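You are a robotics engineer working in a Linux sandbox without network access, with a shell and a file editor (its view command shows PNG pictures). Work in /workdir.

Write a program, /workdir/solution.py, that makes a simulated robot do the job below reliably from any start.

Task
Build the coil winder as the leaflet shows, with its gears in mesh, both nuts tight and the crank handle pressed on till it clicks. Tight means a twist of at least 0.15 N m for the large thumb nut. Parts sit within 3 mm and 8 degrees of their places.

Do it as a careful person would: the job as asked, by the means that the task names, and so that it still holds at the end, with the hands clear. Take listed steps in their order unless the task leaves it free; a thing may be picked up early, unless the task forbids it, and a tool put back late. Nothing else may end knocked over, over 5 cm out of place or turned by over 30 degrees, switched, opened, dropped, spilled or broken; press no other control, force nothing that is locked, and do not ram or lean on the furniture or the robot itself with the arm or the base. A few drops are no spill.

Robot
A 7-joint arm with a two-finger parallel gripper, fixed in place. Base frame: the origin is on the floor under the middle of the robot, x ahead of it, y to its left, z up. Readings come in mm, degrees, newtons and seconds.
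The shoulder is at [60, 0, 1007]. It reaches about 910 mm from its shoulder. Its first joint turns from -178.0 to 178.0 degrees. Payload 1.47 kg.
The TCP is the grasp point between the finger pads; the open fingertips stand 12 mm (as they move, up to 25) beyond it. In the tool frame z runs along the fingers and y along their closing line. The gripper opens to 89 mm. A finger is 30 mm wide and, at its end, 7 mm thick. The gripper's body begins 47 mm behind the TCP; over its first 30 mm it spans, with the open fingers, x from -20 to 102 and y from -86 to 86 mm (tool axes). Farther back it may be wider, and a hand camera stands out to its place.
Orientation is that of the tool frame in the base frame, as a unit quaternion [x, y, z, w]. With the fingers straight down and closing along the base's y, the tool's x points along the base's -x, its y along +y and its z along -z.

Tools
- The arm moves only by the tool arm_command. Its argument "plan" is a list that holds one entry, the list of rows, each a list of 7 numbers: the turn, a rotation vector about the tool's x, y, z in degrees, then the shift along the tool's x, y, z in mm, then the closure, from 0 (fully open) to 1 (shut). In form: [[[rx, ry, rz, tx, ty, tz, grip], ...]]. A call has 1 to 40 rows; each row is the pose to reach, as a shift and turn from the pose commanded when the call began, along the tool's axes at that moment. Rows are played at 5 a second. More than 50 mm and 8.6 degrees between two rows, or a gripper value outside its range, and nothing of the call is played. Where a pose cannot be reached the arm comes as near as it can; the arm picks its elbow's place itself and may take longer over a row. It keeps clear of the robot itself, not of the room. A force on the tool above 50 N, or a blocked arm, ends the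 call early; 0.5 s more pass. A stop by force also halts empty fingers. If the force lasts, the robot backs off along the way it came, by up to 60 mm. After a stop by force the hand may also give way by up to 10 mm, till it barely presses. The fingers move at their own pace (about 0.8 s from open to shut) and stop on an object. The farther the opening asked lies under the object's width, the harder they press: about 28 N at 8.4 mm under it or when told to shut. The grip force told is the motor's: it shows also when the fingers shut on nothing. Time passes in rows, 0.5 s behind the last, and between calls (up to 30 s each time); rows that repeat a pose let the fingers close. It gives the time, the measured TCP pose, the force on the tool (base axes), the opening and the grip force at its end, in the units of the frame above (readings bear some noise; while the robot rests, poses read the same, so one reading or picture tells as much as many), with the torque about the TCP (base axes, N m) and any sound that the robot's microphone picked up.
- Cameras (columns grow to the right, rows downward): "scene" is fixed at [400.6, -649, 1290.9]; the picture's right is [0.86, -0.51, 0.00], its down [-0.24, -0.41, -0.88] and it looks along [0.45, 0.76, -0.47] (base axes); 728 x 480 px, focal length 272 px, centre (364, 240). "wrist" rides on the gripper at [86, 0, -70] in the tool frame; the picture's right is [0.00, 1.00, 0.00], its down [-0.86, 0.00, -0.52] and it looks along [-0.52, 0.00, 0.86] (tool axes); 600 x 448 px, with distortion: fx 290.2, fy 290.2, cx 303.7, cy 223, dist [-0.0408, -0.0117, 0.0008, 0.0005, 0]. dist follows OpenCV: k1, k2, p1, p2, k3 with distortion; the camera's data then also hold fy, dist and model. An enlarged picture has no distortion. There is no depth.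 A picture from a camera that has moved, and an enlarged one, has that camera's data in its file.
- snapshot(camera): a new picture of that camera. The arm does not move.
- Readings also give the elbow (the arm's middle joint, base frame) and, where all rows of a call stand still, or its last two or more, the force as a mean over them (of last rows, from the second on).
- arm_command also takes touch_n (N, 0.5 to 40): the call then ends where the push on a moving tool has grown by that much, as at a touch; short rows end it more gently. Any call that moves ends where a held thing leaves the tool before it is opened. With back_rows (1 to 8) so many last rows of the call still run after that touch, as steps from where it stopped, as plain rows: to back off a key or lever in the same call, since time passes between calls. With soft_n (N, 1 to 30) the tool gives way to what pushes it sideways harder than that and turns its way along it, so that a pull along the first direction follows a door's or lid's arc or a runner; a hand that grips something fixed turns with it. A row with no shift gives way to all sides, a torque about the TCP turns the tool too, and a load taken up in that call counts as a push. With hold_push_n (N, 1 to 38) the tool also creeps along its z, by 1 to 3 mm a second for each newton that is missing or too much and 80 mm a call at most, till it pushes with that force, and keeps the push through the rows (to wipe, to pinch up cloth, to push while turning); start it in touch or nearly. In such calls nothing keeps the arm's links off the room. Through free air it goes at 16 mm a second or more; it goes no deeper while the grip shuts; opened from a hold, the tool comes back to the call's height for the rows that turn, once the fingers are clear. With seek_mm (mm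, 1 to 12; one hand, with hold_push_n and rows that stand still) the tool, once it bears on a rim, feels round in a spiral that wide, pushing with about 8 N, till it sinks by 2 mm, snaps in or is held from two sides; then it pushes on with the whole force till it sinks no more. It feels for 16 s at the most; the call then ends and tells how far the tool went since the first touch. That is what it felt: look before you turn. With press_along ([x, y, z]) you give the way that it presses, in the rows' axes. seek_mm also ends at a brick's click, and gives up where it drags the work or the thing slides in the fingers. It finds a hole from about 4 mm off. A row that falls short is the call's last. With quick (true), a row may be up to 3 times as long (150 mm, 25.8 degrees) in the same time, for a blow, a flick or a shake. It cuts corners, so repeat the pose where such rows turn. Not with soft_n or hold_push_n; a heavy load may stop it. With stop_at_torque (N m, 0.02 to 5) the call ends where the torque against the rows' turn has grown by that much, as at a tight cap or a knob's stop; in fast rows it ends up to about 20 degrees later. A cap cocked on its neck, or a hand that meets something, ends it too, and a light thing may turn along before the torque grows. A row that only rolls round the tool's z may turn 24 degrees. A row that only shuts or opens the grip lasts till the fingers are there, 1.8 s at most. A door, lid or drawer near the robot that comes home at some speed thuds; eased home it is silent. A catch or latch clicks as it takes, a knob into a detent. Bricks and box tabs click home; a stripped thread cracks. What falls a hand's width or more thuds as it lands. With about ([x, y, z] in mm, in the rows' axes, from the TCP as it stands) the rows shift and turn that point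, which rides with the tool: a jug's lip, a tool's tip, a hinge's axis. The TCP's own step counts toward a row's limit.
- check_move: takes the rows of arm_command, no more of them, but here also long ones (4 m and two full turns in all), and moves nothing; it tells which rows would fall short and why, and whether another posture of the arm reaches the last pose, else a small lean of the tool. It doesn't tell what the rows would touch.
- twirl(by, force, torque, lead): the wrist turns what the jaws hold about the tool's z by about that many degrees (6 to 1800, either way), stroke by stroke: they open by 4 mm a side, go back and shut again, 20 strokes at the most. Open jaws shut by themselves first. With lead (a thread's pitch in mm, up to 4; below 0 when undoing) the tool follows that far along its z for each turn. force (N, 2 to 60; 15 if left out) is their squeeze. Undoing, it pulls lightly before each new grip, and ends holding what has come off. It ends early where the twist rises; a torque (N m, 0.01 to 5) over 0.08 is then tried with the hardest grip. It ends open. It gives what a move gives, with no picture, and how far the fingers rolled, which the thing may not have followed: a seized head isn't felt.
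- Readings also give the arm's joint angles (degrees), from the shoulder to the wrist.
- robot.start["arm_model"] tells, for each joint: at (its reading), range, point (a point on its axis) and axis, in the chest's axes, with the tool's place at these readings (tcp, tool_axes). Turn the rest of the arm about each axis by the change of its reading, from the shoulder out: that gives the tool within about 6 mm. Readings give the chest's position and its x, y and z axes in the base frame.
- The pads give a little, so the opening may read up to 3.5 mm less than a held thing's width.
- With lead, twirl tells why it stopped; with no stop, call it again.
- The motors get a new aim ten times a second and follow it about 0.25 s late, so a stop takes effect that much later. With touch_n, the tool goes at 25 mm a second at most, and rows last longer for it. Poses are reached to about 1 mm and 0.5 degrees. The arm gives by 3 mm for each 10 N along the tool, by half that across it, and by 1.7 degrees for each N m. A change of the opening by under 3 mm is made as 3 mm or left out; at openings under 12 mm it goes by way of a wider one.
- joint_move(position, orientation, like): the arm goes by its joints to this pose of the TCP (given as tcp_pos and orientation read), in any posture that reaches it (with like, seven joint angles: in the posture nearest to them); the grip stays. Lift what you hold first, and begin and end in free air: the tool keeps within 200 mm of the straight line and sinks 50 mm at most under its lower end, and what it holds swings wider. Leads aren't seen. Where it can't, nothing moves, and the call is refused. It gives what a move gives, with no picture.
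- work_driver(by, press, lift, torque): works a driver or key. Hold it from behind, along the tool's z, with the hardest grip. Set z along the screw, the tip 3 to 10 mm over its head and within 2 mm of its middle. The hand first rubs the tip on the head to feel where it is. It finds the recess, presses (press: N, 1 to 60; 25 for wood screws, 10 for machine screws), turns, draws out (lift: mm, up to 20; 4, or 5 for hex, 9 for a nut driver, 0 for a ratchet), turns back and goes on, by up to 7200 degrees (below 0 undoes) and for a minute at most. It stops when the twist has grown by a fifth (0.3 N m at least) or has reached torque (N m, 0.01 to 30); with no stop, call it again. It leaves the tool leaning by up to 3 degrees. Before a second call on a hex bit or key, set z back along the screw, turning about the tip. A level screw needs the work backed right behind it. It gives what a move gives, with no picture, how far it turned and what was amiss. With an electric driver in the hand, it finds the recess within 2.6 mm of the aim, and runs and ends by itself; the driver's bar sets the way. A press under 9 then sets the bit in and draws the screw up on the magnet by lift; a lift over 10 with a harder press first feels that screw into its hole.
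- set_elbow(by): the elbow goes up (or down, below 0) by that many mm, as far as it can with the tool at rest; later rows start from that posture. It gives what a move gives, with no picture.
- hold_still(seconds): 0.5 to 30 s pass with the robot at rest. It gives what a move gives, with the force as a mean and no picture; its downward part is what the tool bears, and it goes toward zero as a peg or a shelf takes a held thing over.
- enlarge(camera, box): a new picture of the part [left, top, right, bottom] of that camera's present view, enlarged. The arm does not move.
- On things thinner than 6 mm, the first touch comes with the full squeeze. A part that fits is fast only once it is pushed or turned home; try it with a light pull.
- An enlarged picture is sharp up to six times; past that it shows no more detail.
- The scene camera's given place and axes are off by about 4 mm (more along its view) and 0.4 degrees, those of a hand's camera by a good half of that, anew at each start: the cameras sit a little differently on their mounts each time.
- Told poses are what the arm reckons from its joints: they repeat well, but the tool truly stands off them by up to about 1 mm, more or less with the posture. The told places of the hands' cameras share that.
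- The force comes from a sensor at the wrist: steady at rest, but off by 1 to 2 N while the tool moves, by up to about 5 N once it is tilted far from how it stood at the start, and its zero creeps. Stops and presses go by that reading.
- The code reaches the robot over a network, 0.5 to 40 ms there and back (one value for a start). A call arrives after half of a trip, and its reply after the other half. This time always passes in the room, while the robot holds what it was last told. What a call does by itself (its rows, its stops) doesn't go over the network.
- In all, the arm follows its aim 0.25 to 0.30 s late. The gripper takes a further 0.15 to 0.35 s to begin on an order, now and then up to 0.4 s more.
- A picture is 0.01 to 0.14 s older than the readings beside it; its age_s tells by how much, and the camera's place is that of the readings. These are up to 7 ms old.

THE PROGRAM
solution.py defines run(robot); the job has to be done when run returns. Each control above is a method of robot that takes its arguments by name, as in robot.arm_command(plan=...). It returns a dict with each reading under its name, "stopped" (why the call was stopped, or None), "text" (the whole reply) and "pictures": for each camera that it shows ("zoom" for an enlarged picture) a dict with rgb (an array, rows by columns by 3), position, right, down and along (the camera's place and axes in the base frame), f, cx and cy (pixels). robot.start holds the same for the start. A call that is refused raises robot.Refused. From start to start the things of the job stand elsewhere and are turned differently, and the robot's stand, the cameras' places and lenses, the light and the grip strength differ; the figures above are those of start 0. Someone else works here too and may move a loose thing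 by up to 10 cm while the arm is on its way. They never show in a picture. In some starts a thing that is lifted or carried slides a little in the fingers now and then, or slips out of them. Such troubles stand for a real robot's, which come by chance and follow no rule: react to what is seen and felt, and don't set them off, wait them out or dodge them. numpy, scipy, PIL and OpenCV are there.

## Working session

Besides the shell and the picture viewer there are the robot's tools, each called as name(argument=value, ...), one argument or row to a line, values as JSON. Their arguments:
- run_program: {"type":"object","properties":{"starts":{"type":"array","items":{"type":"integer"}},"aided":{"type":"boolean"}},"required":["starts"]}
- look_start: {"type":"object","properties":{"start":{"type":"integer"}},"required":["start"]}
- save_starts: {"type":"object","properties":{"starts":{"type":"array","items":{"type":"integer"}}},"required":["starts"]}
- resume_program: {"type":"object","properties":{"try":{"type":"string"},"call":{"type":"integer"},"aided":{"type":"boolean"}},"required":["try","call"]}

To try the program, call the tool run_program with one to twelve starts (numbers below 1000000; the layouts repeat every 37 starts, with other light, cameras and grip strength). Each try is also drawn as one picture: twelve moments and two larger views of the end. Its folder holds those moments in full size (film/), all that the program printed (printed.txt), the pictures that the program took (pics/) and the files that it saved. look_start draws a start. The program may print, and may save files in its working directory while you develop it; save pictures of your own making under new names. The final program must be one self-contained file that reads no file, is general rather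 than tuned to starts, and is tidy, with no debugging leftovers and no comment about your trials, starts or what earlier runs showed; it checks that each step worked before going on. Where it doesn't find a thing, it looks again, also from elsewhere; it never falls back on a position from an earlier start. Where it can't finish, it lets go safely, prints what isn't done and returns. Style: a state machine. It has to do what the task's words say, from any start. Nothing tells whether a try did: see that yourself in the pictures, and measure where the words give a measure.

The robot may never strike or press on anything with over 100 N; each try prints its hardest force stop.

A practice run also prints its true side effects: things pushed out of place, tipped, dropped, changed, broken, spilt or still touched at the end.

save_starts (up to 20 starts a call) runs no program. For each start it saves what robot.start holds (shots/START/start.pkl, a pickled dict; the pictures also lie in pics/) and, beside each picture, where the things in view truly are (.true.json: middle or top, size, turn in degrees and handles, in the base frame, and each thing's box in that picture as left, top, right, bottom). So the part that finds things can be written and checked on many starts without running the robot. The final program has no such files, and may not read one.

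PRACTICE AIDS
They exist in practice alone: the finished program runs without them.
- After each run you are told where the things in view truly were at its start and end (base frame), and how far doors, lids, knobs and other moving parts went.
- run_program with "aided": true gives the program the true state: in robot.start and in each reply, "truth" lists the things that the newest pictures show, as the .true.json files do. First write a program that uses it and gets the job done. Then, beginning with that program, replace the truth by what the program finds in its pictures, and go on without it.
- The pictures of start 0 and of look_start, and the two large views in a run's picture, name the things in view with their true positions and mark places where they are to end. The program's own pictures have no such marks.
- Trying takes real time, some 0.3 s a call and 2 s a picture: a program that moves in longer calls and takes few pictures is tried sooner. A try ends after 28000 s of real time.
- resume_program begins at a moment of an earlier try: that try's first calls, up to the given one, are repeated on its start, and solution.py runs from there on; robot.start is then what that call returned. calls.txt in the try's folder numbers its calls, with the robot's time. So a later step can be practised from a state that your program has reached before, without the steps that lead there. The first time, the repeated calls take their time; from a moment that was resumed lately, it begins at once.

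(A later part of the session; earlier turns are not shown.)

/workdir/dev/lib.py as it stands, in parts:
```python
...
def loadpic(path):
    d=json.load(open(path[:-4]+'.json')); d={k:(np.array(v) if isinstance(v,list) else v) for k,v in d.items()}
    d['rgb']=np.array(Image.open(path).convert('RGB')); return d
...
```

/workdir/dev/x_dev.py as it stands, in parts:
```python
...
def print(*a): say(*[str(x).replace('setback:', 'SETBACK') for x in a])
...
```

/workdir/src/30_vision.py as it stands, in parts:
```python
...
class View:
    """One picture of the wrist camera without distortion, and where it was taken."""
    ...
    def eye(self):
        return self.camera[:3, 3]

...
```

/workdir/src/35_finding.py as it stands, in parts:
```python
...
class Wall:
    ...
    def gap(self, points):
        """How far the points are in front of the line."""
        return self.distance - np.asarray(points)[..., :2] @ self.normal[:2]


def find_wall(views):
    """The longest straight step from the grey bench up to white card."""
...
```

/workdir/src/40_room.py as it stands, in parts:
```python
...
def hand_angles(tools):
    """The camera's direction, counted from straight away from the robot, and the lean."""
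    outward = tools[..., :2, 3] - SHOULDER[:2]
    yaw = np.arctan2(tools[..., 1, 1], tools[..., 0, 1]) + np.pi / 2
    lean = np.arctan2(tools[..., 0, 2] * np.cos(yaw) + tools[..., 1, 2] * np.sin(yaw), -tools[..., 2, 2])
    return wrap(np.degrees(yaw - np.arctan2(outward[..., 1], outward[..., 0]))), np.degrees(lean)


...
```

```bash
cd /workdir && ls runs/039_start22 && cat runs/039_start22/printed.txt && sed -n '455,482p' runs/039_start22/calls.txt | cut -c1-330
```

```text
calls.txt
film
film.png
pics
printed.txt
solution.py
setback: the arm stopped on its way: stopped in row 6: the held thing left the tool; the commanded pose is now the measured one
the nut at the orange end is tight at 0.25 N m
the nut at the yellow end is tight at 0.28 N m
setback: the fingers met something on their way to the handle
setback: the arm stopped on its way: stopped in row 6: the held thing left the tool; the commanded pose is now the measured one
not done: the handle on the wheel
455 771.2 s snapshot
456 771.3 s enlarge
457 778.2 s arm_command
458 781.7 s arm_command
459 782.6 s arm_command
460 784.9 s arm_command
461 787.5 s hold_still
462 787.5 s snapshot
463 792.8 s arm_command
464 792.9 s snapshot
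465 793.0 s enlarge
466 801.1 s arm_command
467 804.4 s arm_command
468 805.4 s arm_command
469 806.3 s arm_command
470 806.3 s enlarge
471 807.8 s arm_command
472 809.8 s arm_command
473 809.8 s enlarge
474 818.5 s arm_command
475 820.3 s arm_command
476 821.9 s arm_command
477 822.8 s arm_command
478 825.3 s hold_still
479 825.3 s snapshot
480 830.5 s arm_command
481 830.6 s snapshot
482 830.9 s enlarge
```

```bash
cd /workdir && cat src/20_shapes.py src/25_parts.py
```

```text
# ---------------------------------------------------------------- shapes


class Shape:
    """A rigid thing as the camera sees it: sharp edges, round walls and the solids that hide them."""

    def __init__(self):
        self.points = np.zeros((0, 3))
        self.tangents = np.zeros((0, 3))
        self.walls = []
        self.cylinders = []
        self.boxes = []

    def _add(self, points, tangents):
        self.points = np.r_[self.points, points]
        self.tangents = np.r_[self.tangents, tangents]
        return self

    def ring(self, radius, z, count=40, x=0.0, y=0.0):
        a = np.arange(count) * 2 * np.pi / count
        return self._add(np.c_[x + radius * np.cos(a), y + radius * np.sin(a), np.full(count, z)],
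                         np.c_[-np.sin(a), np.cos(a), np.zeros(count)])

    def line(self, start, end, count, margin=0.15):
        start, end = np.array(start, float), np.array(end, float)
        along = np.linspace(margin, 1 - margin, count)[:, None] if count > 1 else np.array([[0.5]])
        tangent = (end - start) / np.linalg.norm(end - start)
        return self._add(start + along * (end - start), np.tile(tangent, (count, 1)))

    def hexagon(self, across_flats, z, down_to=None):
        """A hexagon with a corner on the x axis, and its upright edges as far as down_to."""
        corners = [direction(60 * k) * across_flats / math.sqrt(3) for k in range(7)]
        for a, b in zip(corners, corners[1:]):
            self.line(a + z * UP, b + z * UP, 8)
            if down_to is not None:
                self.line(a + z * UP, a + down_to * UP, 5)
        return self

    def rectangle(self, half_x, half_y, z, count=50):
        for side in (-1, 1):
            self.line((-half_x, side * half_y, z), (half_x, side * half_y, z), count, 0.03)
            self.line((side * half_x, -half_y, z), (side * half_x, half_y, z), count * 2 // 5, 0.08)
        return self

    def teeth(self, count, first, z, flank):
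        """The flanks of a gear with a tooth at the angle `first`; flank lists (radius, half thickness)."""
        for k, side in itertools.product(range(count), (-1, 1)):
            corners = [turn('z', first + 360 * k / count) @ (r, side * half, z) for r, half in flank]
            for a, b in zip(corners, corners[1:]):
                self.line(a, b, 1)
        return self

    def cylinder(self, radius, z0, z1, x=0.0, y=0.0, outline=True):
        self.cylinders.append((x, y, radius, z0, z1))
        if outline:
            self.walls.append((x, y, radius, z0, z1))
        return self

    def box(self, low, high):
        self.boxes.append((np.array(low, float), np.array(high, float)))
        return self

    def include(self, other, offset):
        """Adds another shape, shifted by offset."""
        def moved(x, y, radius, z0, z1):
            return x + offset[0], y + offset[1], radius, z0 + offset[2], z1 + offset[2]

        self.walls += [moved(*wall) for wall in other.walls]
        self.cylinders += [moved(*cylinder) for cylinder in other.cylinders]
        self.boxes += [(low + offset, high + offset) for low, high in other.boxes]
        return self._add(other.points + offset, other.tangents)

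    def edges(self, eye):
        """Edge points and their tangents, with the outlines of the round walls as seen from eye."""
        points, tangents = [self.points], [self.tangents]
        for x, y, radius, z0, z1 in self.walls:
            distance = math.hypot(eye[0] - x, eye[1] - y)
            if distance < 1.5 * radius:
                continue
            z = np.linspace(z0 + 0.5, z1 - 0.5, 14 if z1 - z0 > 5.5 else 3)
            for side in (-1, 1):
                a = math.atan2(eye[1] - y, eye[0] - x) + side * math.acos(radius / distance)
                rim = [x + radius * math.cos(a), y + radius * math.sin(a)]
                points.append(np.c_[np.tile(rim, (len(z), 1)), z])
                tangents.append(np.tile(UP, (len(z), 1)))
        return np.concatenate(points), np.concatenate(tangents)

    def hides(self, points, eye, grow):
        """Which points the solids, grown by `grow`, hide from eye (all in the shape's frame)."""
        ray = eye - points
        ray[np.abs(ray) < 1e-9] = 1e-9
        hidden = np.zeros(len(points), bool)
        for x, y, radius, z0, z1 in self.cylinders:
            a, b = (z0 - grow - points[:, 2]) / ray[:, 2], (z1 + grow - points[:, 2]) / ray[:, 2]
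            near, far = np.maximum(np.minimum(a, b), 0), np.minimum(np.maximum(a, b), 1)
            offset, flat = points[:, :2] - (x, y), ray[:, :2]
            closest = np.clip(-(offset * flat).sum(1) / (flat * flat).sum(1), near, far)
            miss = np.linalg.norm(offset + closest[:, None] * flat, axis=1)
            hidden |= (near < far) & (miss < radius + grow)
        for low, high in self.boxes:
            a, b = (low - grow - points) / ray, (high + grow - points) / ray
            hidden |= np.maximum(np.minimum(a, b).max(1), 0) < np.minimum(np.maximum(a, b).min(1), 1)
        return hidden

    def clearances(self, points):
        """For each solid, carried down to the ground, how far the points are outside it."""
        def outside(beside, above):
            return np.hypot(np.maximum(beside, 0), np.maximum(above, 0)) + np.minimum(np.maximum(beside, above), 0)

        x, y, z = np.moveaxis(points, -1, 0)
        for centre_x, centre_y, radius, _, top in self.cylinders:
            yield outside(np.hypot(x - centre_x, y - centre_y) - radius, z - top)
        for low, high in self.boxes:
            yield outside(np.maximum(np.maximum(low[0] - x, x - high[0]), np.maximum(low[1] - y, y - high[1])),
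                          z - high[2])
# ---------------------------------------------------------------- the kit (mm; origins at the middle of the foot)

BENCH_Z = 730.0
BENCH_DEPTH = 345.0  # from the leaflets' feet to the front edge
LEAFLET_TOP = 1000.0
AXLE = 38.43  # from one gear pin to the next
STUD = 88.1  # from the middle of the base to a stud
SPOTS = {'orange': -AXLE, 'teal': 0.0, 'yellow': AXLE}  # the coloured spot about each pin
CRANK = 20.0  # from the middle of the wheel to its pin
BIG_FLANK = ((23.6, 1.66), (25.0, 1.66), (26.5, 1.22), (28.0, 0.6))
SMALL_FLANK = ((10.2, 1.6), (11.0, 1.7), (12.3, 1.45), (13.6, 0.6))


def base_shape():
    shape = Shape().box((-106, -45, 0), (106, 45, 12))
    for x in SPOTS.values():
        shape.ring(14.2, 12, 48, x).ring(6.9, 13, 24, x).cylinder(3, 13, 45, x)
        shape.ring(3, 44.8, 16, x).ring(2, 45.8, 16, x)
    for x in (-STUD, STUD):
        shape.ring(3, 12, 16, x).cylinder(3, 12, 44, x).cylinder(2.6, 44, 50.5, x, outline=False)
        shape.ring(2, 50.7, 24, x)
    return shape


def gear_shape(teeth, z, keyed):
    """A gear's upper face, with a tooth (big gears) or a gap (small ones) on the x axis.

    Without keyed, only what looks the same however it is turned.
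    """
    flank, root = (BIG_FLANK, 23.5) if teeth == 26 else (SMALL_FLANK, 9.5)
    shape = Shape().cylinder(flank[-1][0], z - 10, z, outline=False)
    if not keyed:
        return shape.ring(root, z, 60).ring(flank[-1][0] - 0.6, z, 30)
    if teeth == 26:
        for k in range(6):
            shape.ring(3.5, z, 14, *(16 * direction(60 * k)[:2]))
    return shape.teeth(teeth, 0 if teeth == 26 else 15, z, flank)


def shaft_gear_shape(teeth, shoulder, keyed=True):
    top = shoulder + 12
    shape = gear_shape(teeth, 10, keyed).cylinder(8, 10, shoulder - 0.5).cylinder(6, shoulder, top, outline=False)
    shape.ring(8, 10).ring(8, shoulder - 0.6).ring(3.08, top, 32)
    return shape.hexagon(12.08, top, shoulder) if keyed else shape.ring(6.4, top, 24)


def double_gear_shape(keyed=True):
    return gear_shape(26, 22, keyed).ring(3.08, 22, 32).cylinder(13.7, 0, 12, outline=False)


def riser_shape():
    shape = Shape().cylinder(8, 0.4, 11.6).cylinder(7.6, 0, 12, outline=False).ring(8, 11.55).ring(8, 0.2)
    return shape.ring(7.6, 12).ring(3.55, 12, 24).ring(3.55, 0, 24)


def pillar_shape():
    shape = Shape().cylinder(9, 0.4, 25.6).cylinder(8.6, 0, 26, outline=False).ring(9, 25.6, 48).ring(9, 0.4)
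    return shape.ring(8.6, 26, 48).ring(3.2, 26, 24).ring(3.2, 0, 24)


def nut_shape():
    shape = Shape().ring(10.9, 13, 48).ring(3.6, 13, 24).ring(11.45, 12.5).ring(11.45, 3.4).ring(10.9, 3)
    return shape.ring(3.6, 0, 24).ring(8, 0).cylinder(11.45, 3.4, 12.6).cylinder(8.4, 0, 13, outline=False)


def plate_shape():
    shape = Shape().box((-102, -18, 0), (102, 18, 6)).rectangle(102, 18, 6).ring(3.55, 6, 24)
    for side in (-1, 1):
        shape.ring(8.55, 6, 40, side * AXLE).ring(3.55, 6, 24, side * STUD)
    return shape


def crank_pin_shape():
    return Shape().ring(2, 26, 20, CRANK).ring(3, 12, 16, CRANK).cylinder(3, 12, 25, CRANK)


def wheel_shape(keyed=True):
    shape = Shape().ring(28, 12, 60).ring(29, 11, 60).ring(29, 0.3, 60).cylinder(29, 0, 11)
    shape.cylinder(28, 11, 12, outline=False)
    if not keyed:
        return shape.ring(6.6, 12, 24)
    return shape.hexagon(12.45, 12).include(crank_pin_shape(), np.zeros(3))


def bobbin_shape(keyed=True):
    shape = Shape().cylinder(12, 3, 29).ring(12, 3)
    for z in (0, 29):
        shape.ring(19, z, 48).ring(19, z + 3, 48).cylinder(19, z, z + 3)
    return shape.hexagon(12.45, 32) if keyed else shape.ring(6.6, 32, 24).ring(6.6, 0, 24)


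def handle_shape():
    shape = Shape().cylinder(8, 0.3, 16).cylinder(9, 18, 23.8).cylinder(7.8, 16, 18, outline=False)
    shape.cylinder(7.6, 0, 1, outline=False).cylinder(5.9, 23.8, 26.9, outline=False)
    return shape.ring(3.6, 0, 24).ring(7.6, 0, 24).ring(8, 0.3).ring(8, 16).ring(9, 23.8).ring(6, 26.9)


class Kind:
    """A sort of part.

    The fingers take it across `width`, with their tips `floor` above its foot. From above it makes
    a patch of this `colour` and `area`. It looks the same after a turn by `period` (0 if round).
    Fallen over, it comes to rest at one of `tilts`; with `two_ended` it may go on either way up.
    `rough` is its shape without what depends on how it is turned, `hull` a set of points around it,
    `spots` the balls (middle, radius) to enlarge for measuring it, and `good` the quality of a true fit.
    """

    def __init__(self, name, build, radius, height, width, floor, colour, area, period=0, tilts=(), two_ended=False):
        self.name, self.radius, self.height, self.width, self.floor = name, radius, height, width, floor
        self.colour, self.area, self.period, self.tilts, self.two_ended = colour, area, period, tilts, two_ended
        self.shape = build()
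        self.rough = build(keyed=False) if period and name != 'plate' else self.shape
        self.plain = two_ended or not period
        self.good = 0.35 if colour == 'black' else 0.5
        if name == 'plate':
            self.hull = np.array(list(itertools.product((-102, 102), (-18, 18), (0, height))), float)
            self.spots = [((x, 0, height), 36) for x in (-63, 63)]
        else:
            self.hull = np.array([r * direction(a) + z * UP for _, _, r, *ends in self.rough.cylinders
                                  for z in ends for a in np.arange(0, 360, 22.5)])
            self.spots = [((0, 0, height / 2), math.hypot(radius, height / 2) + 3)]

    def middle(self, T):
        return apply(T, (0, 0, self.height / 2))

    def lowest(self, T):
        return apply(T, self.hull)[:, 2].min()

    def resting(self, place, rotation):
        """The pose with this rotation in which it touches the level of place, with its middle over that."""
        x, y, _ = rotation[:, 2] * self.height / 2
        return pose(rotation, place - np.array([x, y, self.lowest(pose(rotation))]))

    def spun_like(self, T, like):
        """The pose T; for a round part, spun about its axis to be turned most like the pose like."""
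        return T if self.period else T @ upright((0, 0, 0), yaw_of(inverse(T) @ like))

    def reversed(self, T):
        """The pose T with the ends swapped."""
        return T @ pose(turn('x', 180), (0, 0, self.height))


ORANGE = Kind('orange gear', functools.partial(shaft_gear_shape, 26, 32.5), 28, 44.5, 16, 15, 'orange', 2650, 180,
              tilts=(122, 90))
TEAL = Kind('teal gear', double_gear_shape, 28, 22, 55.7, 11.5, 'teal', 2650, 180, tilts=(180, 90, 40))
YELLOW = Kind('yellow gear', functools.partial(shaft_gear_shape, 12, 20.5), 13.7, 32.5, 16, 12, 'yellow', 800, 60,
              tilts=(108,))
RISER = Kind('riser', riser_shape, 8, 12, 16, 2, 'purple', 270, tilts=(90,), two_ended=True)
PILLAR = Kind('pillar', pillar_shape, 9, 26, 18, 8, 'white', 290, tilts=(90,), two_ended=True)
PLATE = Kind('plate', plate_shape, 104, 6, 36, -1, 'orange', 7700, 180, two_ended=True)
NUT = Kind('nut', nut_shape, 11.5, 13, 23, 3, 'yellow', 530, tilts=(180, 90))
WHEEL = Kind('wheel', wheel_shape, 29, 26, 58, 2, 'red', 2950, 360, tilts=(164, 90))
BOBBIN = Kind('bobbin', bobbin_shape, 19, 32, 38, 2, 'blue', 1400, 60, tilts=(90,), two_ended=True)
HANDLE = Kind('handle', handle_shape, 9, 27, 18, 7, 'black', 370, tilts=(180, 88))
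BASE = base_shape()


class Step:
    """A part and its place: x along the base, the height of its seat and of the tip that it goes over.

    mate is the step whose part it has to be turned to suit.
    """

    def __init__(self, name, kind, x, seat, tip, mate=None):
        self.name, self.kind, self.x, self.seat, self.tip, self.mate = name, kind, x, seat, tip, mate


CRANK_GEAR = Step('the orange gear on its pin', ORANGE, -AXLE, 13, 45.8)
DOUBLE_GEAR = Step('the teal gear on the middle pin', TEAL, 0, 13, 45.8, CRANK_GEAR)
SPINDLE_GEAR = Step('the yellow gear on the riser', YELLOW, AXLE, 25, 45.8, DOUBLE_GEAR)
HAND_WHEEL = Step('the wheel on the orange gear', WHEEL, -AXLE, 45.5, 57.5, CRANK_GEAR)
STEPS = [
    CRANK_GEAR,
    Step('the riser on the yellow pin', RISER, AXLE, 13, 45.8),
    DOUBLE_GEAR,
    SPINDLE_GEAR,
    Step('the pillar at the orange end', PILLAR, -STUD, 12, 50.7),
    Step('the pillar at the yellow end', PILLAR, STUD, 12, 50.7),
    Step('the top plate', PLATE, 0, 38, 57.5),
    Step('the nut at the orange end', NUT, -STUD, 44, 50.7),
    Step('the nut at the yellow end', NUT, STUD, 44, 50.7),
    HAND_WHEEL,
    Step('the bobbin on the yellow gear', BOBBIN, AXLE, 45.5, 57.5, SPINDLE_GEAR),
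    Step('the handle on the wheel', HANDLE, -AXLE, 57.5, 71.5, HAND_WHEEL),
]

# ---------------------------------------------------------------- the hand

FULL_OPENING = 88.8
PLAY, SNUG_PLAY = 14, 7  # how much wider than a part the fingers open to take it, and where room is short


def tip_reach(opening):
    """How far the fingertips stand beyond the TCP."""
    return 24.9 - 54 + math.sqrt(54 ** 2 - (opening / 2 - 10) ** 2)


@functools.lru_cache(maxsize=None)
def finger_shape(opening):
    shape, tip, half = Shape(), tip_reach(opening), opening / 2
    for width, thickness, start, end in ((15, 7, 0, 20), (15, 14, 20, 40), (18, 30, 40, 56), (20, 46, 56, 100)):
        shape.box((-width, half, tip - end), (width, half + thickness, tip - start))
        shape.box((-width, -half - thickness, tip - end), (width, -half, tip - start))
    return shape.box((-35, -70, -110), (35, 70, -50))


@functools.lru_cache(maxsize=None)
def hand_points(opening):
    """Points on the hand's surface, and the room to leave about each."""
    tip, half = tip_reach(max(opening - 9, 0)), opening / 2
    fingers, body = [], []
    for side in (-1, 1):
        for back, thickness, width in ((0, 7, 15), (10, 7, 15), (20, 9, 15), (30, 14, 15), (42, 24, 18), (56, 38, 20)):
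            fingers += itertools.product(np.linspace(-width, width, 5), (side * half, side * (half + thickness)),
                                         [tip - back])
        body += itertools.product((-20, 20), (0, side * (half + 42)), (-47, -77))
        body += itertools.product((40, 70, 102), (0, side * 25, side * 50), (-47, -100))
    body += [48 * direction(a) - back * UP for a in range(0, 360, 45) for back in (100, 115, 130, 150, 200, 250, 300)]
    return np.array(fingers + body, float), np.r_[np.zeros(len(fingers)), np.full(len(body), 7.0)]
```

```bash
cd /workdir && ls runs/039_start22/pics | tail -50 | tr '\n' ' '; cat src/35_finding.py | head -70
```

```text
568_wrist.json 568_wrist.png 570_wrist.json 570_wrist.png 572_wrist.json 572_wrist.png 574_wrist.json 574_wrist.png 576_wrist.json 576_wrist.png 578_wrist.json 578_wrist.png 580_wrist.json 580_wrist.png 581_zoom.json 581_zoom.png 584_wrist.json 584_wrist.png 585_zoom.json 585_zoom.png 589_wrist.json 589_wrist.png 590_zoom.json 590_zoom.png 592_wrist.json 592_wrist.png 593_zoom.json 593_zoom.png 595_wrist.json 595_wrist.png 596_zoom.json 596_zoom.png 598_wrist.json 598_wrist.png 599_zoom.json 599_zoom.png 603_wrist.json 603_wrist.png 605_wrist.json 605_wrist.png 607_wrist.json 607_wrist.png 609_wrist.json 609_wrist.png 611_wrist.json 611_wrist.png 613_wrist.json 613_wrist.png 615_wrist.json 615_wrist.png # ---------------------------------------------------------------- finding things

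HUES = {'red': (340, 369), 'orange': (9, 31), 'yellow': (31, 65), 'teal': (160, 198),
        'blue': (205, 243), 'purple': (248, 295)}


class Wall:
    """The line along the feet of the leaflets, which stand behind the work."""

    def __init__(self, angle, distance):
        self.normal, self.distance = direction(angle), distance

    def gap(self, points):
        """How far the points are in front of the line."""
        return self.distance - np.asarray(points)[..., :2] @ self.normal[:2]


def find_wall(views):
    """The longest straight step from the grey bench up to white card."""
    def best_line(angles, distances, half):
        scores = np.zeros((len(angles), len(distances)))
        for row, angle in enumerate(angles):
            along = np.arange(-600, 900, 12.0)[None, :, None] * direction(angle + 90)
            line = distances[:, None, None] * direction(angle) + along + BENCH_Z * UP
            for view in views:
                front, back = (view.project(line + s * half * direction(angle)) for s in (-1, 1))
                seen = view.inside(front) & view.inside(back)
                front, back = (view.sample(p, 0.7).min(-1) + 5 for p in (front, back))
                scores[row] += (np.clip(back / front - 1.1, -0.1, 0.25) * seen * (front > 60)).sum(1)
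        row, column = np.unravel_index(scores.argmax(), scores.shape)
        return angles[row], distances[column]

    angle, distance = best_line(np.arange(-60, 91, 1.5), np.arange(500, 1000, 5.0), 7.0)
    return Wall(*best_line(angle + np.arange(-2, 2.1, 0.25), distance + np.arange(-20, 21.0), 3.0))


class Blob:
    """A patch that stands out from the surface at level; doubt grows with a slanted or cut-off view of it."""

    def __init__(self, colour, outline, area, doubt, level):
        self.colour, self.outline, self.area, self.doubt = colour, outline, area, doubt
        centre, size, angle = cv2.minAreaRect(outline[:, :2].astype(np.float32))
        self.centre = np.array([*centre, level])
        self.length, self.width = max(size), min(size)
        self.angle = angle if size[0] > size[1] else angle + 90

    def distance(self, points):
        """From the points to the patch's edge, below zero inside it."""
        offset = (points - self.centre) @ turn('z', self.angle)
        along = np.maximum(np.abs(offset[..., 0]) - (self.length - self.width) / 2, 0)
        return np.hypot(along, offset[..., 1]) - self.width / 2


def colour_masks(view, bench):
    """Masks by colour name, with the bench taken as neutral grey."""
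    image = view.smooth(0.7)
    image = image / np.median(image[bench], axis=0)
    hue, saturation, value = cv2.split(cv2.cvtColor(image.astype(np.float32), cv2.COLOR_RGB2HSV))
    masks = {}
    for name, (low, high) in HUES.items():
        least = 0.36 if name == 'blue' else 0.22
        masks[name] = ((hue - low) % 360 < high - low) & (saturation > least) & (saturation * value > 0.13)
    grey = image.mean(-1)
    small = cv2.resize(np.where(bench & (saturation < 0.2), grey, 1.0), None, fx=0.25, fy=0.25,
                       interpolation=cv2.INTER_AREA)
    window = int(np.clip(9 * view.f / (view.eye[2] - BENCH_Z), 6, 25)) * 2 + 1
    around = cv2.medianBlur(np.clip(small * 120, 0, 255).astype(np.uint8), window)
    around = cv2.resize(around, (view.width, view.height)).astype(np.float32) / 120
    masks['white'] = (grey > 1.16 * around) & (saturation < 0.16) & bench
    masks['black'] = (value < 0.58 * around) & (saturation * value < 0.16) & bench
```

View /workdir/runs/039_start22/film.png

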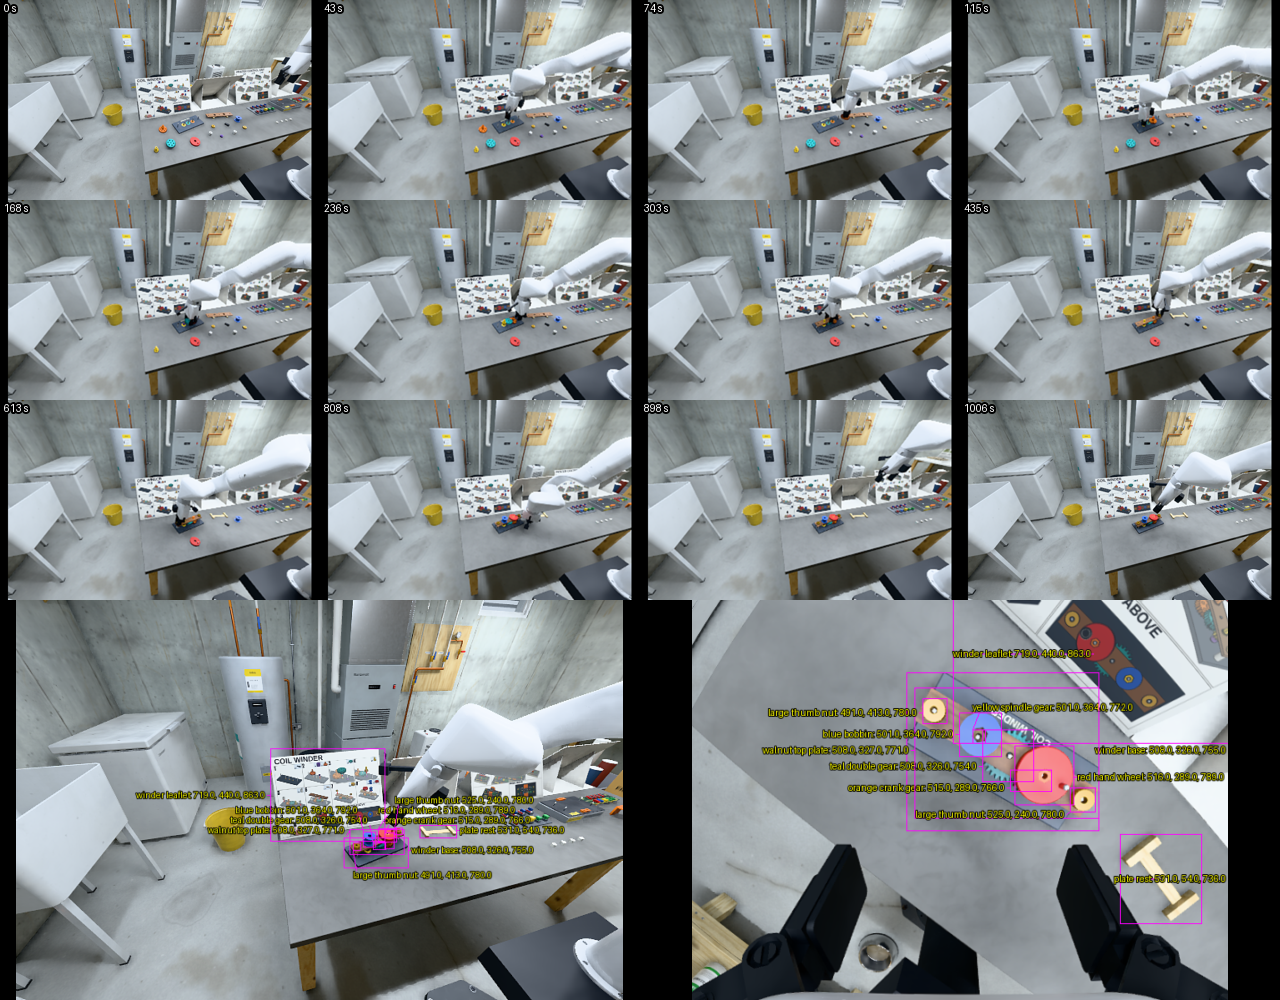

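```bash
cd /workdir && cat dev/lib.py | head -60; for n in 464 470 473 479; do ls runs/039_start22/pics/${n}_*.json; cat runs/039_start22/pics/${n}_*.json | cut -c1-400; echo; done
```

```text
import glob,pickle,json,sys,re
for f in sorted(glob.glob('/workdir/src/*.py')): exec(compile(open(f).read(),f,'exec'))
from PIL import Image
np.set_printoptions(precision=2,suppress=True,linewidth=160)
def draw(view,shape,T,others=(),S=1,im=None):
    if im is None: im=cv2.resize(view.rgb,None,fx=S,fy=S,interpolation=cv2.INTER_CUBIC)
    p,t=view.edges(shape,T,others)
    for u in view.project(apply(T,p)): cv2.circle(im,tuple(np.round(((u+.5)*S-.5)*16).astype(int)),16,(0,255,0),-1,cv2.LINE_AA,4)
    return im
def save(ims,name,n=3):
    h=max(i.shape[0] for i in ims);w=max(i.shape[1] for i in ims)
    W=np.zeros((h*((len(ims)+n-1)//n),w*n,3),np.uint8)
    for k,i in enumerate(ims): W[k//n*h:k//n*h+i.shape[0],k%n*w:k%n*w+i.shape[1]]=i
    Image.fromarray(W).save(name)
def loadpic(path):
    d=json.load(open(path[:-4]+'.json')); d={k:(np.array(v) if isinstance(v,list) else v) for k,v in d.items()}
    d['rgb']=np.array(Image.open(path).convert('RGB')); return d
def truth(s):
    t={}
    for c in('scene','wrist'):
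        for th in json.load(open(f'/workdir/shots/{s%37}/pics/000_{c}.true.json'))['things']: t[(th['name'],tuple(th['centre']))]=th
    return list(t.values())

def fitviews(run, n):
    """(record, views) of fit number n in a run folder"""
    rec = pickle.load(open(f'/workdir/runs/{run}/fits.pkl', 'rb'))[n]; out = []
    for v in rec['views']:
        for j in sorted(glob.glob(f'/workdir/runs/{run}/pics/*.json')):
            d = json.load(open(j))
            if 'f' in d and abs(d['f'] - v['f']) < .2 and abs(d['cx'] - .5 - v['cx']) < .2 and np.abs(np.array(d['position']) - v['told'][:3, 3]).max() < .06:
                w = View(loadpic(j[:-5] + '.png'), np.eye(4), v['opening']); w.camera = v['camera']; out.append(w); break
    return rec, out

_x = open('/workdir/dev/x_dev.py').read()
exec(_x[_x.index('KINDS = ['):_x.index('RESUME = None')])
def loadstate(run, call=None, state=None):
    """the job's attributes at a call (or at the last entry into a state)"""
    S = pickle.load(open(f'/workdir/runs/{run}/states.pkl', 'rb'))
    if call is None: call = max(k for k, v in S.items() if state in (None, v['state']))
    job = Job.__new__(Job); job.__dict__.update(unpack(S[call]['job'])); job.room.__dict__.setdefault('snags', []); job.correction = unpack(S[call]['correction']); return job
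def say(*a): pass
runs/039_start22/pics/464_zoom.json
{"position": [483.5, 449.9, 891.3], "right": [0.9806, 0.1965, -0.0012], "down": [0.1682, -0.8367, 0.5213], "along": [0.1014, -0.5113, -0.8534], "f": 896.4, "cx": 307.1, "cy": -34.2, "age_s": 0.038}

runs/039_start22/pics/470_zoom.json
{"position": [483.6, 450.1, 917.2], "right": [0.9805, 0.1966, -0.0008], "down": [0.1682, -0.8367, 0.5212], "along": [0.1018, -0.5111, -0.8535], "f": 1229.5, "cx": 309.5, "cy": 148.9, "age_s": 0.022}

runs/039_start22/pics/473_wrist.json
{"position": [552.8, -139.0, 896.9], "right": [-0.9849, -0.1729, -0.0015], "down": [-0.1489, 0.8436, 0.5158], "along": [-0.0879, 0.5083, -0.8567], "f": 290.2, "cx": 303.7, "cy": 223.0, "fy": 290.2, "dist": [-0.0408, -0.0117, 0.0008, 0.0005, 0], "model": "radial", "age_s": 0.042}

ls: cannot access 'runs/039_start22/pics/479_*.json': No such file or directory
cat: 'runs/039_start22/pics/479_*.json': No such file or directory
```

```bash
cd /workdir && cat dev/x_dev.py; cat dev/x_drop.py; cat dev/dropstat.py; cat dev/drops.sh
```

```text
import pickle, base64, os, time, traceback
from PIL import Image
np.set_printoptions(precision=2, suppress=True, linewidth=200)
class Counted:
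    def __init__(s, robot): s._r = robot; s.n = 0; s.start = robot.start; s.Refused = robot.Refused; s.t = 0
    def __getattr__(s, name):
        f = getattr(s._r, name)
        def g(**k):
            s.n += 1; r = f(**k); s.t = r.get('time_s', s.t); s.last = r; watch(r, s.n)
            if name not in ('snapshot', 'enlarge'): LOG.write(f"  #{s.n} {name.replace('arm_command', '')} {({a: b for a, b in k.items() if a not in ('plan', 'press_along', 'position', 'orientation', 'like')})} rows={len(k['plan'][0]) if 'plan' in k else ''} t={r.get('time_s')} p={r.get('tcp_pos')} F={r.get('force')} M={r.get('wrist_torque')} w={r.get('gripper_width')} q={[round(a) for a in r.get('joint angles', [])]} {(r.get('stopped') or '')[:90]}\n")
            if name not in ('arm_command', 'snapshot', 'enlarge') or r.get('stopped') or any(w in r.get('text', '') for w in ('heard',)): LOG.write(f'    TEXT [{r.get("heard")}] ' + ' | '.join(l for l in r['text'].split('\n') if not l.startswith(('time_s', 'tcp_pos', 'orient', 'force', 'wrist_t', 'gripper_w', 'joint', 'elbow', 'chest', 'stopped in'))) + '\n')
            return r
        return g
FITS = {}; LOG = None; JOB = None; SEEN = [0]
def say(*a):
    LOG.write(' '.join(str(x) for x in a) + '\n'); LOG.flush()
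def print(*a): say(*[str(x).replace('setback:', 'SETBACK') for x in a])
_refine = refine
def refine(views, shape, T, sigma, others=(), reaches=(2.5, 1.5, 0.9, 0.5, 0.3, 0.3)):
    fit = _refine(views, shape, T, sigma, others, reaches)
    import sys
    SEEN[0] += 1; who = sys._getframe(1).f_code.co_name
    d = difference(fit.T, T); d[3:] *= 57.3
    say(f' fit{SEEN[0]:03d} {who} q={fit.quality:.2f} n={sum(len(m[1]) for m in fit.matches)} d={d} at={fit.T[:3, 3]} yaw={yaw_of(fit.T):.1f} tilt={tilt_of(fit.T):.1f}')
    FITS[SEEN[0]] = dict(who=who, T=fit.T, prior=T, q=fit.quality, sigma=sigma, step=STEPS.index(JOB.step) if JOB.step else None, views=[dict(f=v.f, cx=v.cx, told=v.told, camera=v.camera, opening=v.opening) for v in views])
    ims = []
    for v in views:
        im = v.rgb.copy(); p, t = v.edges(shape, fit.T, others)
        for u in v.project(apply(fit.T, p)): cv2.circle(im, tuple(np.round(u * 16).astype(int)), 16, (0, 255, 0), -1, cv2.LINE_AA, 4)
        ims.append(im)
    h = max(i.shape[0] for i in ims)
    Image.fromarray(np.concatenate([np.pad(i, ((0, h - i.shape[0]), (0, 0), (0, 0))) for i in ims], 1)).save(f'fit{SEEN[0]:03d}_{who}.jpg', quality=88)
    return fit
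KINDS = [ORANGE, TEAL, YELLOW, RISER, PILLAR, PLATE, NUT, WHEEL, BOBBIN, HANDLE]
def pack(o):
    if isinstance(o, Step): return ('@step', STEPS.index(o))
    if isinstance(o, Kind): return ('@kind', KINDS.index(o))
    if isinstance(o, View): return None
    if isinstance(o, np.ndarray): return ('@np', o.tolist())
    if isinstance(o, np.generic): return o.item()
    if isinstance(o, dict): return ('@dict', [(pack(k), pack(v)) for k, v in o.items()])
    if isinstance(o, (list, tuple, set)): return ('@' + type(o).__name__, [pack(x) for x in o])
    if type(o).__name__ in ('Room', 'Wall', 'Blob', 'Grasp'): return ('@obj', type(o).__name__, pack(o.__dict__))
    return o
def unpack(o):
    if not isinstance(o, tuple): return o
    k = o[0]
    if k == '@step': return STEPS[o[1]]
    if k == '@kind': return KINDS[o[1]]
    if k == '@np': return np.array(o[1])
    if k == '@dict': return {unpack(a): unpack(b) for a, b in o[1]}
    if k == '@obj':
        x = globals()[o[1]].__new__(globals()[o[1]]); x.__dict__.update(unpack(o[2])); return x
    return {'@list': list, '@tuple': tuple, '@set': set}[k](unpack(x) for x in o[1])
RESUME = None; STOP = None
def begin(robot):
    global LOG, JOB
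    LOG = open('log.txt', 'w'); r = Counted(robot); job = JOB = Job(r); state = job.survey
    if RESUME:
        s = pickle.loads(base64.b64decode(RESUME))
        job.__dict__.update(unpack(s['job'])); job.arm.correction = unpack(s['correction']); job.arm.grip = s['grip']; r.n = s['n']
        state = getattr(job, s['state'])
    return r, job, state
STATES = {}
TRUE = {}
def watch(rep, n):
    for x in rep.get('truth') or []:
        if not any(w in x['name'] for w in ('winder base', 'crank gear', 'double gear', 'spindle gear', 'purple riser', 'walnut', 'white pillar', 'red hand', 'blue bobbin', 'large thumb', 'crank handle')): continue
        L = TRUE.setdefault(x['name'], []); k = (np.array(x['centre']), x['tilt'])
        if not any(np.linalg.norm(k[0] - a) < 3 and abs(k[1] - b) < 4 for a, b in L):
            L.append(k)
            if 'tcp_pos' in rep and (np.linalg.norm(k[0] - rep['tcp_pos']) > 45 or rep['gripper_force'] < 3):
                if n > 20: LOG.write(f"  TRUTH {x['name']} {x['centre']} yaw {x['yaw']} tilt {x['tilt']}\n")
def mark(r, job, state):
    say(f'== call {r.n} t={r.t} {state.__name__} {job.step.name if job.step else ""}')
    STATES[r.n] = dict(job=pack({k: v for k, v in job.__dict__.items() if k not in ('arm', 'robot')}), correction=pack(job.arm.correction), grip=job.arm.grip, n=r.n, state=state.__name__)
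def finish():
    pickle.dump(STATES, open('states.pkl', 'wb')); pickle.dump(FITS, open('fits.pkl', 'wb')); LOG.close()
def run(robot):
    r, job, state = begin(robot)
    try:
        while state and not (STOP and STOP(job, state)):
            mark(r, job, state); state = job.advance(state) if hasattr(job, 'advance') else state()
    except Exception as e:
        say(traceback.format_exc()); print('EXC', repr(e), 'call', r.n, job.step.name if job.step else '')
    finish()
import random
_seats = Room.seats
def seats(self, step):
    fake = step.mate is not None and step.mate not in self.fitted
    if fake: self.fitted[step.mate] = np.eye(4)
    r = _seats(self, step)
    if fake: del self.fitted[step.mate]
    return r
Room.seats = seats
NAMES = {ORANGE: 'crank gear', TEAL: 'double gear', YELLOW: 'spindle gear', RISER: 'riser', PILLAR: 'pillar', PLATE: 'top plate', NUT: 'thumb nut', WHEEL: 'hand wheel', BOBBIN: 'bobbin', HANDLE: 'crank handle'}
def true_part(job, near):
    c = [x for x in job.robot.last.get('truth') or [] if NAMES[job.kind] in x['name']]
    x = min(c, key=lambda x: apart(x['centre'], near), default=None)
    return x and (x['centre'], x['yaw'], x['tilt'])
ORDER = [0, 2, 3, 9, 7, 10, 1, 4, 11, 6]; ROUNDS = 2; OVER_BASE = 0.0
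class Tester(Job):
    def next_step(self):
        if not hasattr(self, 'todo'):
            self.rng = random.Random(int(self.room.base[0, 3] * 1000)); self.todo = ORDER * ROUNDS
        if not self.todo: return self.retire
        self.begin(STEPS[self.todo.pop(0)]); self.dropped = 0; self.first = None
        return self.locate
    def pick(self):
        if self.dropped:
            t = true_part(self, self.kind.middle(self.part))
            say('PART', self.kind.name, self.kind.middle(self.part), round(heading(self.part[:3, 2])), round(tilt_of(self.part)), 'true', t)
            self.first = self.first or []; self.first.append(round(tilt_of(self.part)))
        return Job.pick(self)
    def aim(self):
        arm, room, rng = self.arm, self.room, self.rng
        if self.dropped:
            say('RESULT ok', self.kind.name, self.first, 'setbacks', self.setbacks, 'secs', round(self.robot.t - self.dropped))
            self.put_down(self.any_rests()); self.glance()
            return self.next_step
        spots = free_spots(room, self.kind, arm.tool[:3, 3])
        spot = rng.choice(spots)[0]
        if rng.random() < OVER_BASE: spot = apply(room.base, (rng.uniform(-90, 90), rng.uniform(-45, 45), 0))
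        lean = 0 if self.kind is PLATE else rng.choice((0, 20, 40, 55, -25))
        tool = room.cleared(hand_at(spot + 60 * UP, rng.uniform(-60, 60), lean), self.outline(), room.ceiling() - 10)
        if wrist_bend(tool) < 10: tool = room.cleared(hand_at(spot + 60 * UP, 0, -25), self.outline(), room.ceiling() - 10)
        self.go(tool)
        arm.grip = 1 - (self.grasp.opening) / FULL_OPENING
        d = direction(heading(room.wall.normal) + rng.choice((-90, 90)))
        arm.play([shifted(tool, d * k) for k in (0, 0, 8, 20, 32, 40, 40)])
        self.held = None; self.dropped = self.robot.t; self.picks = 0; self.drop_at = spot
        say('DROPPED', self.kind.name, spot)
        raise Setback('.')
    def give_up(self):
        say('RESULT FAILED', self.kind.name, self.first, 'setbacks', self.setbacks, 'dropped', self.dropped, true_part(self, getattr(self, 'drop_at', (0, 0))))
        self.todo = [k for k in self.todo if STEPS[k].kind is not self.kind]
        if self.held is not None: self.put_down(self.any_rests())
        return self.next_step
Job_ = Job
def begin(robot):
    global LOG, JOB
    LOG = open('log.txt', 'w'); r = Counted(robot); job = JOB = Tester(r)
    return r, job, job.survey
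def mark(r, job, state): 
    say(f'== call {r.n} t={r.t} {state.__name__} {job.step.name}')
    STATES[r.n] = dict(job=pack({k: v for k, v in job.__dict__.items() if k not in ('arm', 'robot', 'rng')}), correction=pack(job.arm.correction), grip=job.arm.grip, n=r.n, state=state.__name__)
def print(*a): pass
import glob,re,sys,numpy as np
for f in sorted(sum([glob.glob(f'/workdir/runs/{g}/log.txt') for g in sys.argv[1:]],[])):
    base=None; L=open(f).read().split('\n'); t0=None; st=''
    for i,l in enumerate(L):
        m=re.search(r'(calibrate|refined).*at=\[\s*([-\d.]+)\s+([-\d.]+).*yaw=([-\d.]+)',l)
        if m: base=np.array([float(m[2]),float(m[3])]); yaw=np.radians(float(m[4]))
        if l.startswith('=='): st=' '.join(l.split()[4:8])
        m=re.match(r'  #.* t=([\d.]+) p=\[(.*?)\].* w=([\d.]+)',l)
        if m:
            t=float(m[1]); p=np.array(eval(m[2]))
            if st.startswith('pick') and 'rows=2 ' in l: t0=t
            if 'left the tool' in l and base is not None:
                d=p[:2]-base; loc=np.array([d@[np.cos(yaw),np.sin(yaw)],d@[-np.sin(yaw),np.cos(yaw)]])
                tr=[x.strip()[6:] for x in L[i:i+14] if 'TRUTH' in x]
                print(f.split('/')[3],st,'dt=%.1f'%(t-t0),'local',loc.round(),'z',p[2],tr[-1:] )
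#!/bin/bash
# drops.sh RUNGLOB : what slipped out, and where it came to rest
for f in /workdir/runs/$1/log.txt; do awk -v n=$(basename $(dirname $f)) '/^== call/{s=$5" "$6" "$7" "$8} /^  #.*left the tool/{match($0,/p=\[[^]]*\]/); p=substr($0,RSTART,RLENGTH); printf "%s %s %s\n", n, s, p; k=12} /TRUTH/&&k>0{print "      " $0} {k--}' $f; done
```

```bash
cd /workdir && cat > dev/t1.py <<'E'
exec(open('/workdir/dev/lib.py').read())
import os
run=sys.argv[1]; a,b=int(sys.argv[2]),int(sys.argv[3])
fs=sorted(glob.glob(f'/workdir/runs/{run}/pics/*_wrist.png'))
views=[View(loadpic(f),np.eye(4),89) for f in fs[1:8]] if False else None
first=[f for f in fs if int(os.path.basename(f)[:3])>0][:7]
wall=find_wall([View(loadpic(f),np.eye(4),89) for f in first])
print(wall.normal,wall.distance)
for f in sorted(glob.glob(f'/workdir/runs/{run}/pics/*.png')):
    n=int(os.path.basename(f)[:3])
    if a<=n<=b:
        v=View(loadpic(f),np.eye(4),89)
        print(os.path.basename(f),v.tool[:3,3],np.round(hand_angles(v.tool)),'gap',round(wall.gap(v.tool[:3,3])))
E
python3 dev/t1.py 039_start22 470 515; cat src/30_vision.py | head -75
```

```text
[1. 0. 0.] 622.0
470_zoom.png [500.46 365.71 846.84] [62. -0.] gap 122
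473_wrist.png [538.1  -54.65 826.  ] [-74.   0.] gap 84
474_zoom.png [538.1  -54.56 826.09] [-74.   0.] gap 84
476_wrist.png [537.21   9.45 826.61] [-81.   0.] gap 85
477_zoom.png [537.22   9.35 826.61] [-81.   0.] gap 85
481_wrist.png [ 584.38 -100.97  828.87] [-139.  -10.] gap 38
482_zoom.png [ 584.48 -100.79  829.06] [-139.  -10.] gap 38
484_wrist.png [439.81  57.44 826.03] [-9.  0.] gap 182
485_zoom.png [439.82  57.34 826.02] [-9.  0.] gap 182
490_zoom.png [436.47  63.97 757.95] [12. -0.] gap 186
493_zoom.png [437.22  63.78 823.09] [12. -0.] gap 185
495_zoom.png [491.49 164.92 823.07] [-70.   0.] gap 131
501_wrist.png [491.48 165.02 822.72] [-70.   0.] gap 131
503_wrist.png [493.91 163.03 826.93] [-11.   0.] gap 128
504_zoom.png [493.93 163.15 827.1 ] [-11.   0.] gap 128
510_wrist.png [482.37 177.37 846.75] [-72.  65.] gap 140
512_wrist.png [492.14 166.14 826.53] [-11.  -0.] gap 130
513_zoom.png [492.17 166.15 826.6 ] [-11.  -0.] gap 130
# ---------------------------------------------------------------- measuring in pictures

MOUNT = pose(turn('y', -31.12) @ turn('z', 90), (85.7, 0.0, -70.8))  # the wrist camera in the tool frame
FINE = (1.5, 1.0, 0.6, 0.4, 0.3, 0.3)  # how far edges are sought, round by round, for a pose that is nearly known


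def told_pose(picture):
    """The camera's pose as the robot tells it."""
    axes = Rotation.from_matrix(np.c_[picture['right'], picture['down'], picture['along']])
    return pose(axes.as_matrix(), picture['position'])


class View:
    """One picture of the wrist camera without distortion, and where it was taken."""

    def __init__(self, picture, correction, opening):
        self.f, self.cx, self.cy = picture['f'], picture['cx'] - 0.5, picture['cy'] - 0.5
        self.rgb = picture['rgb']
        if picture.get('dist') is not None:
            matrix = np.array([[self.f, 0, self.cx], [0, picture['fy'], self.cy], [0, 0, 1]])
            self.rgb = cv2.undistort(self.rgb, matrix, np.array(picture['dist'], float))
        self.height, self.width = self.rgb.shape[:2]
        self.told = told_pose(picture)
        self.tool = self.told @ inverse(MOUNT)
        self.camera = self.told @ correction
        self.opening = opening
        self._smooth = {}

    @property
    def eye(self):
        return self.camera[:3, 3]

    def smooth(self, sigma):
        if sigma not in self._smooth:
            self._smooth[sigma] = cv2.GaussianBlur(self.rgb.astype(np.float32), (0, 0), sigma)
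        return self._smooth[sigma]

    def project(self, points):
        local = apply(inverse(self.camera), points)
        return local[..., :2] / np.maximum(local[..., 2:], 1e-3) * self.f + (self.cx, self.cy)

    def inside(self, pixels, border=3):
        return ((pixels >= border) & (pixels < (self.width - 1 - border, self.height - 1 - border))).all(-1)

    def on_level(self, pixels, z):
        """Where the rays through these pixels meet the height z."""
        pixels = np.asarray(pixels, float)
        rays = np.concatenate([(pixels - (self.cx, self.cy)) / self.f, np.ones(pixels.shape[:-1] + (1,))], -1)
        rays = rays @ self.camera[:3, :3].T
        return self.eye + rays * ((z - self.eye[2]) / np.minimum(rays[..., 2:], -1e-3))

    def pixels_per_mm(self, point):
        return self.f / max(apply(inverse(self.camera), point)[2], 1.0)

    def sample(self, pixels, sigma):
        """Colours at pixels, an array of shape (a, b, 2)."""
        return cv2.remap(self.smooth(sigma), pixels.astype(np.float32), None, cv2.INTER_LINEAR,
                         borderMode=cv2.BORDER_REPLICATE)

    def unhidden(self, points, others):
        """Which points are hidden neither by the fingers nor by others, a list of (shape, pose)."""
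        free = np.ones(len(points), bool)
        for shape, T in [(finger_shape(self.opening), self.tool)] + list(others):
            back = inverse(T)
            free &= ~shape.hides(apply(back, points), apply(back, self.eye), 0.7)
        return free

    def edges(self, shape, T, others):
        """The shape's visible edge points and tangents, in its own frame."""
        eye = apply(inverse(T), self.eye)
        points, tangents = shape.edges(eye)
        world = apply(T, points)
        seen = self.inside(self.project(world)) & ~shape.hides(points, eye, -0.12)
        seen &= self.unhidden(world, others)
        return points[seen], tangents[seen]
```

```bash
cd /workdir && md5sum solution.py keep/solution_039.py
```

```text
7d85f3810eeca4c4e3080a0012cefbe2  solution.py
7d85f3810eeca4c4e3080a0012cefbe2  keep/solution_039.py
```

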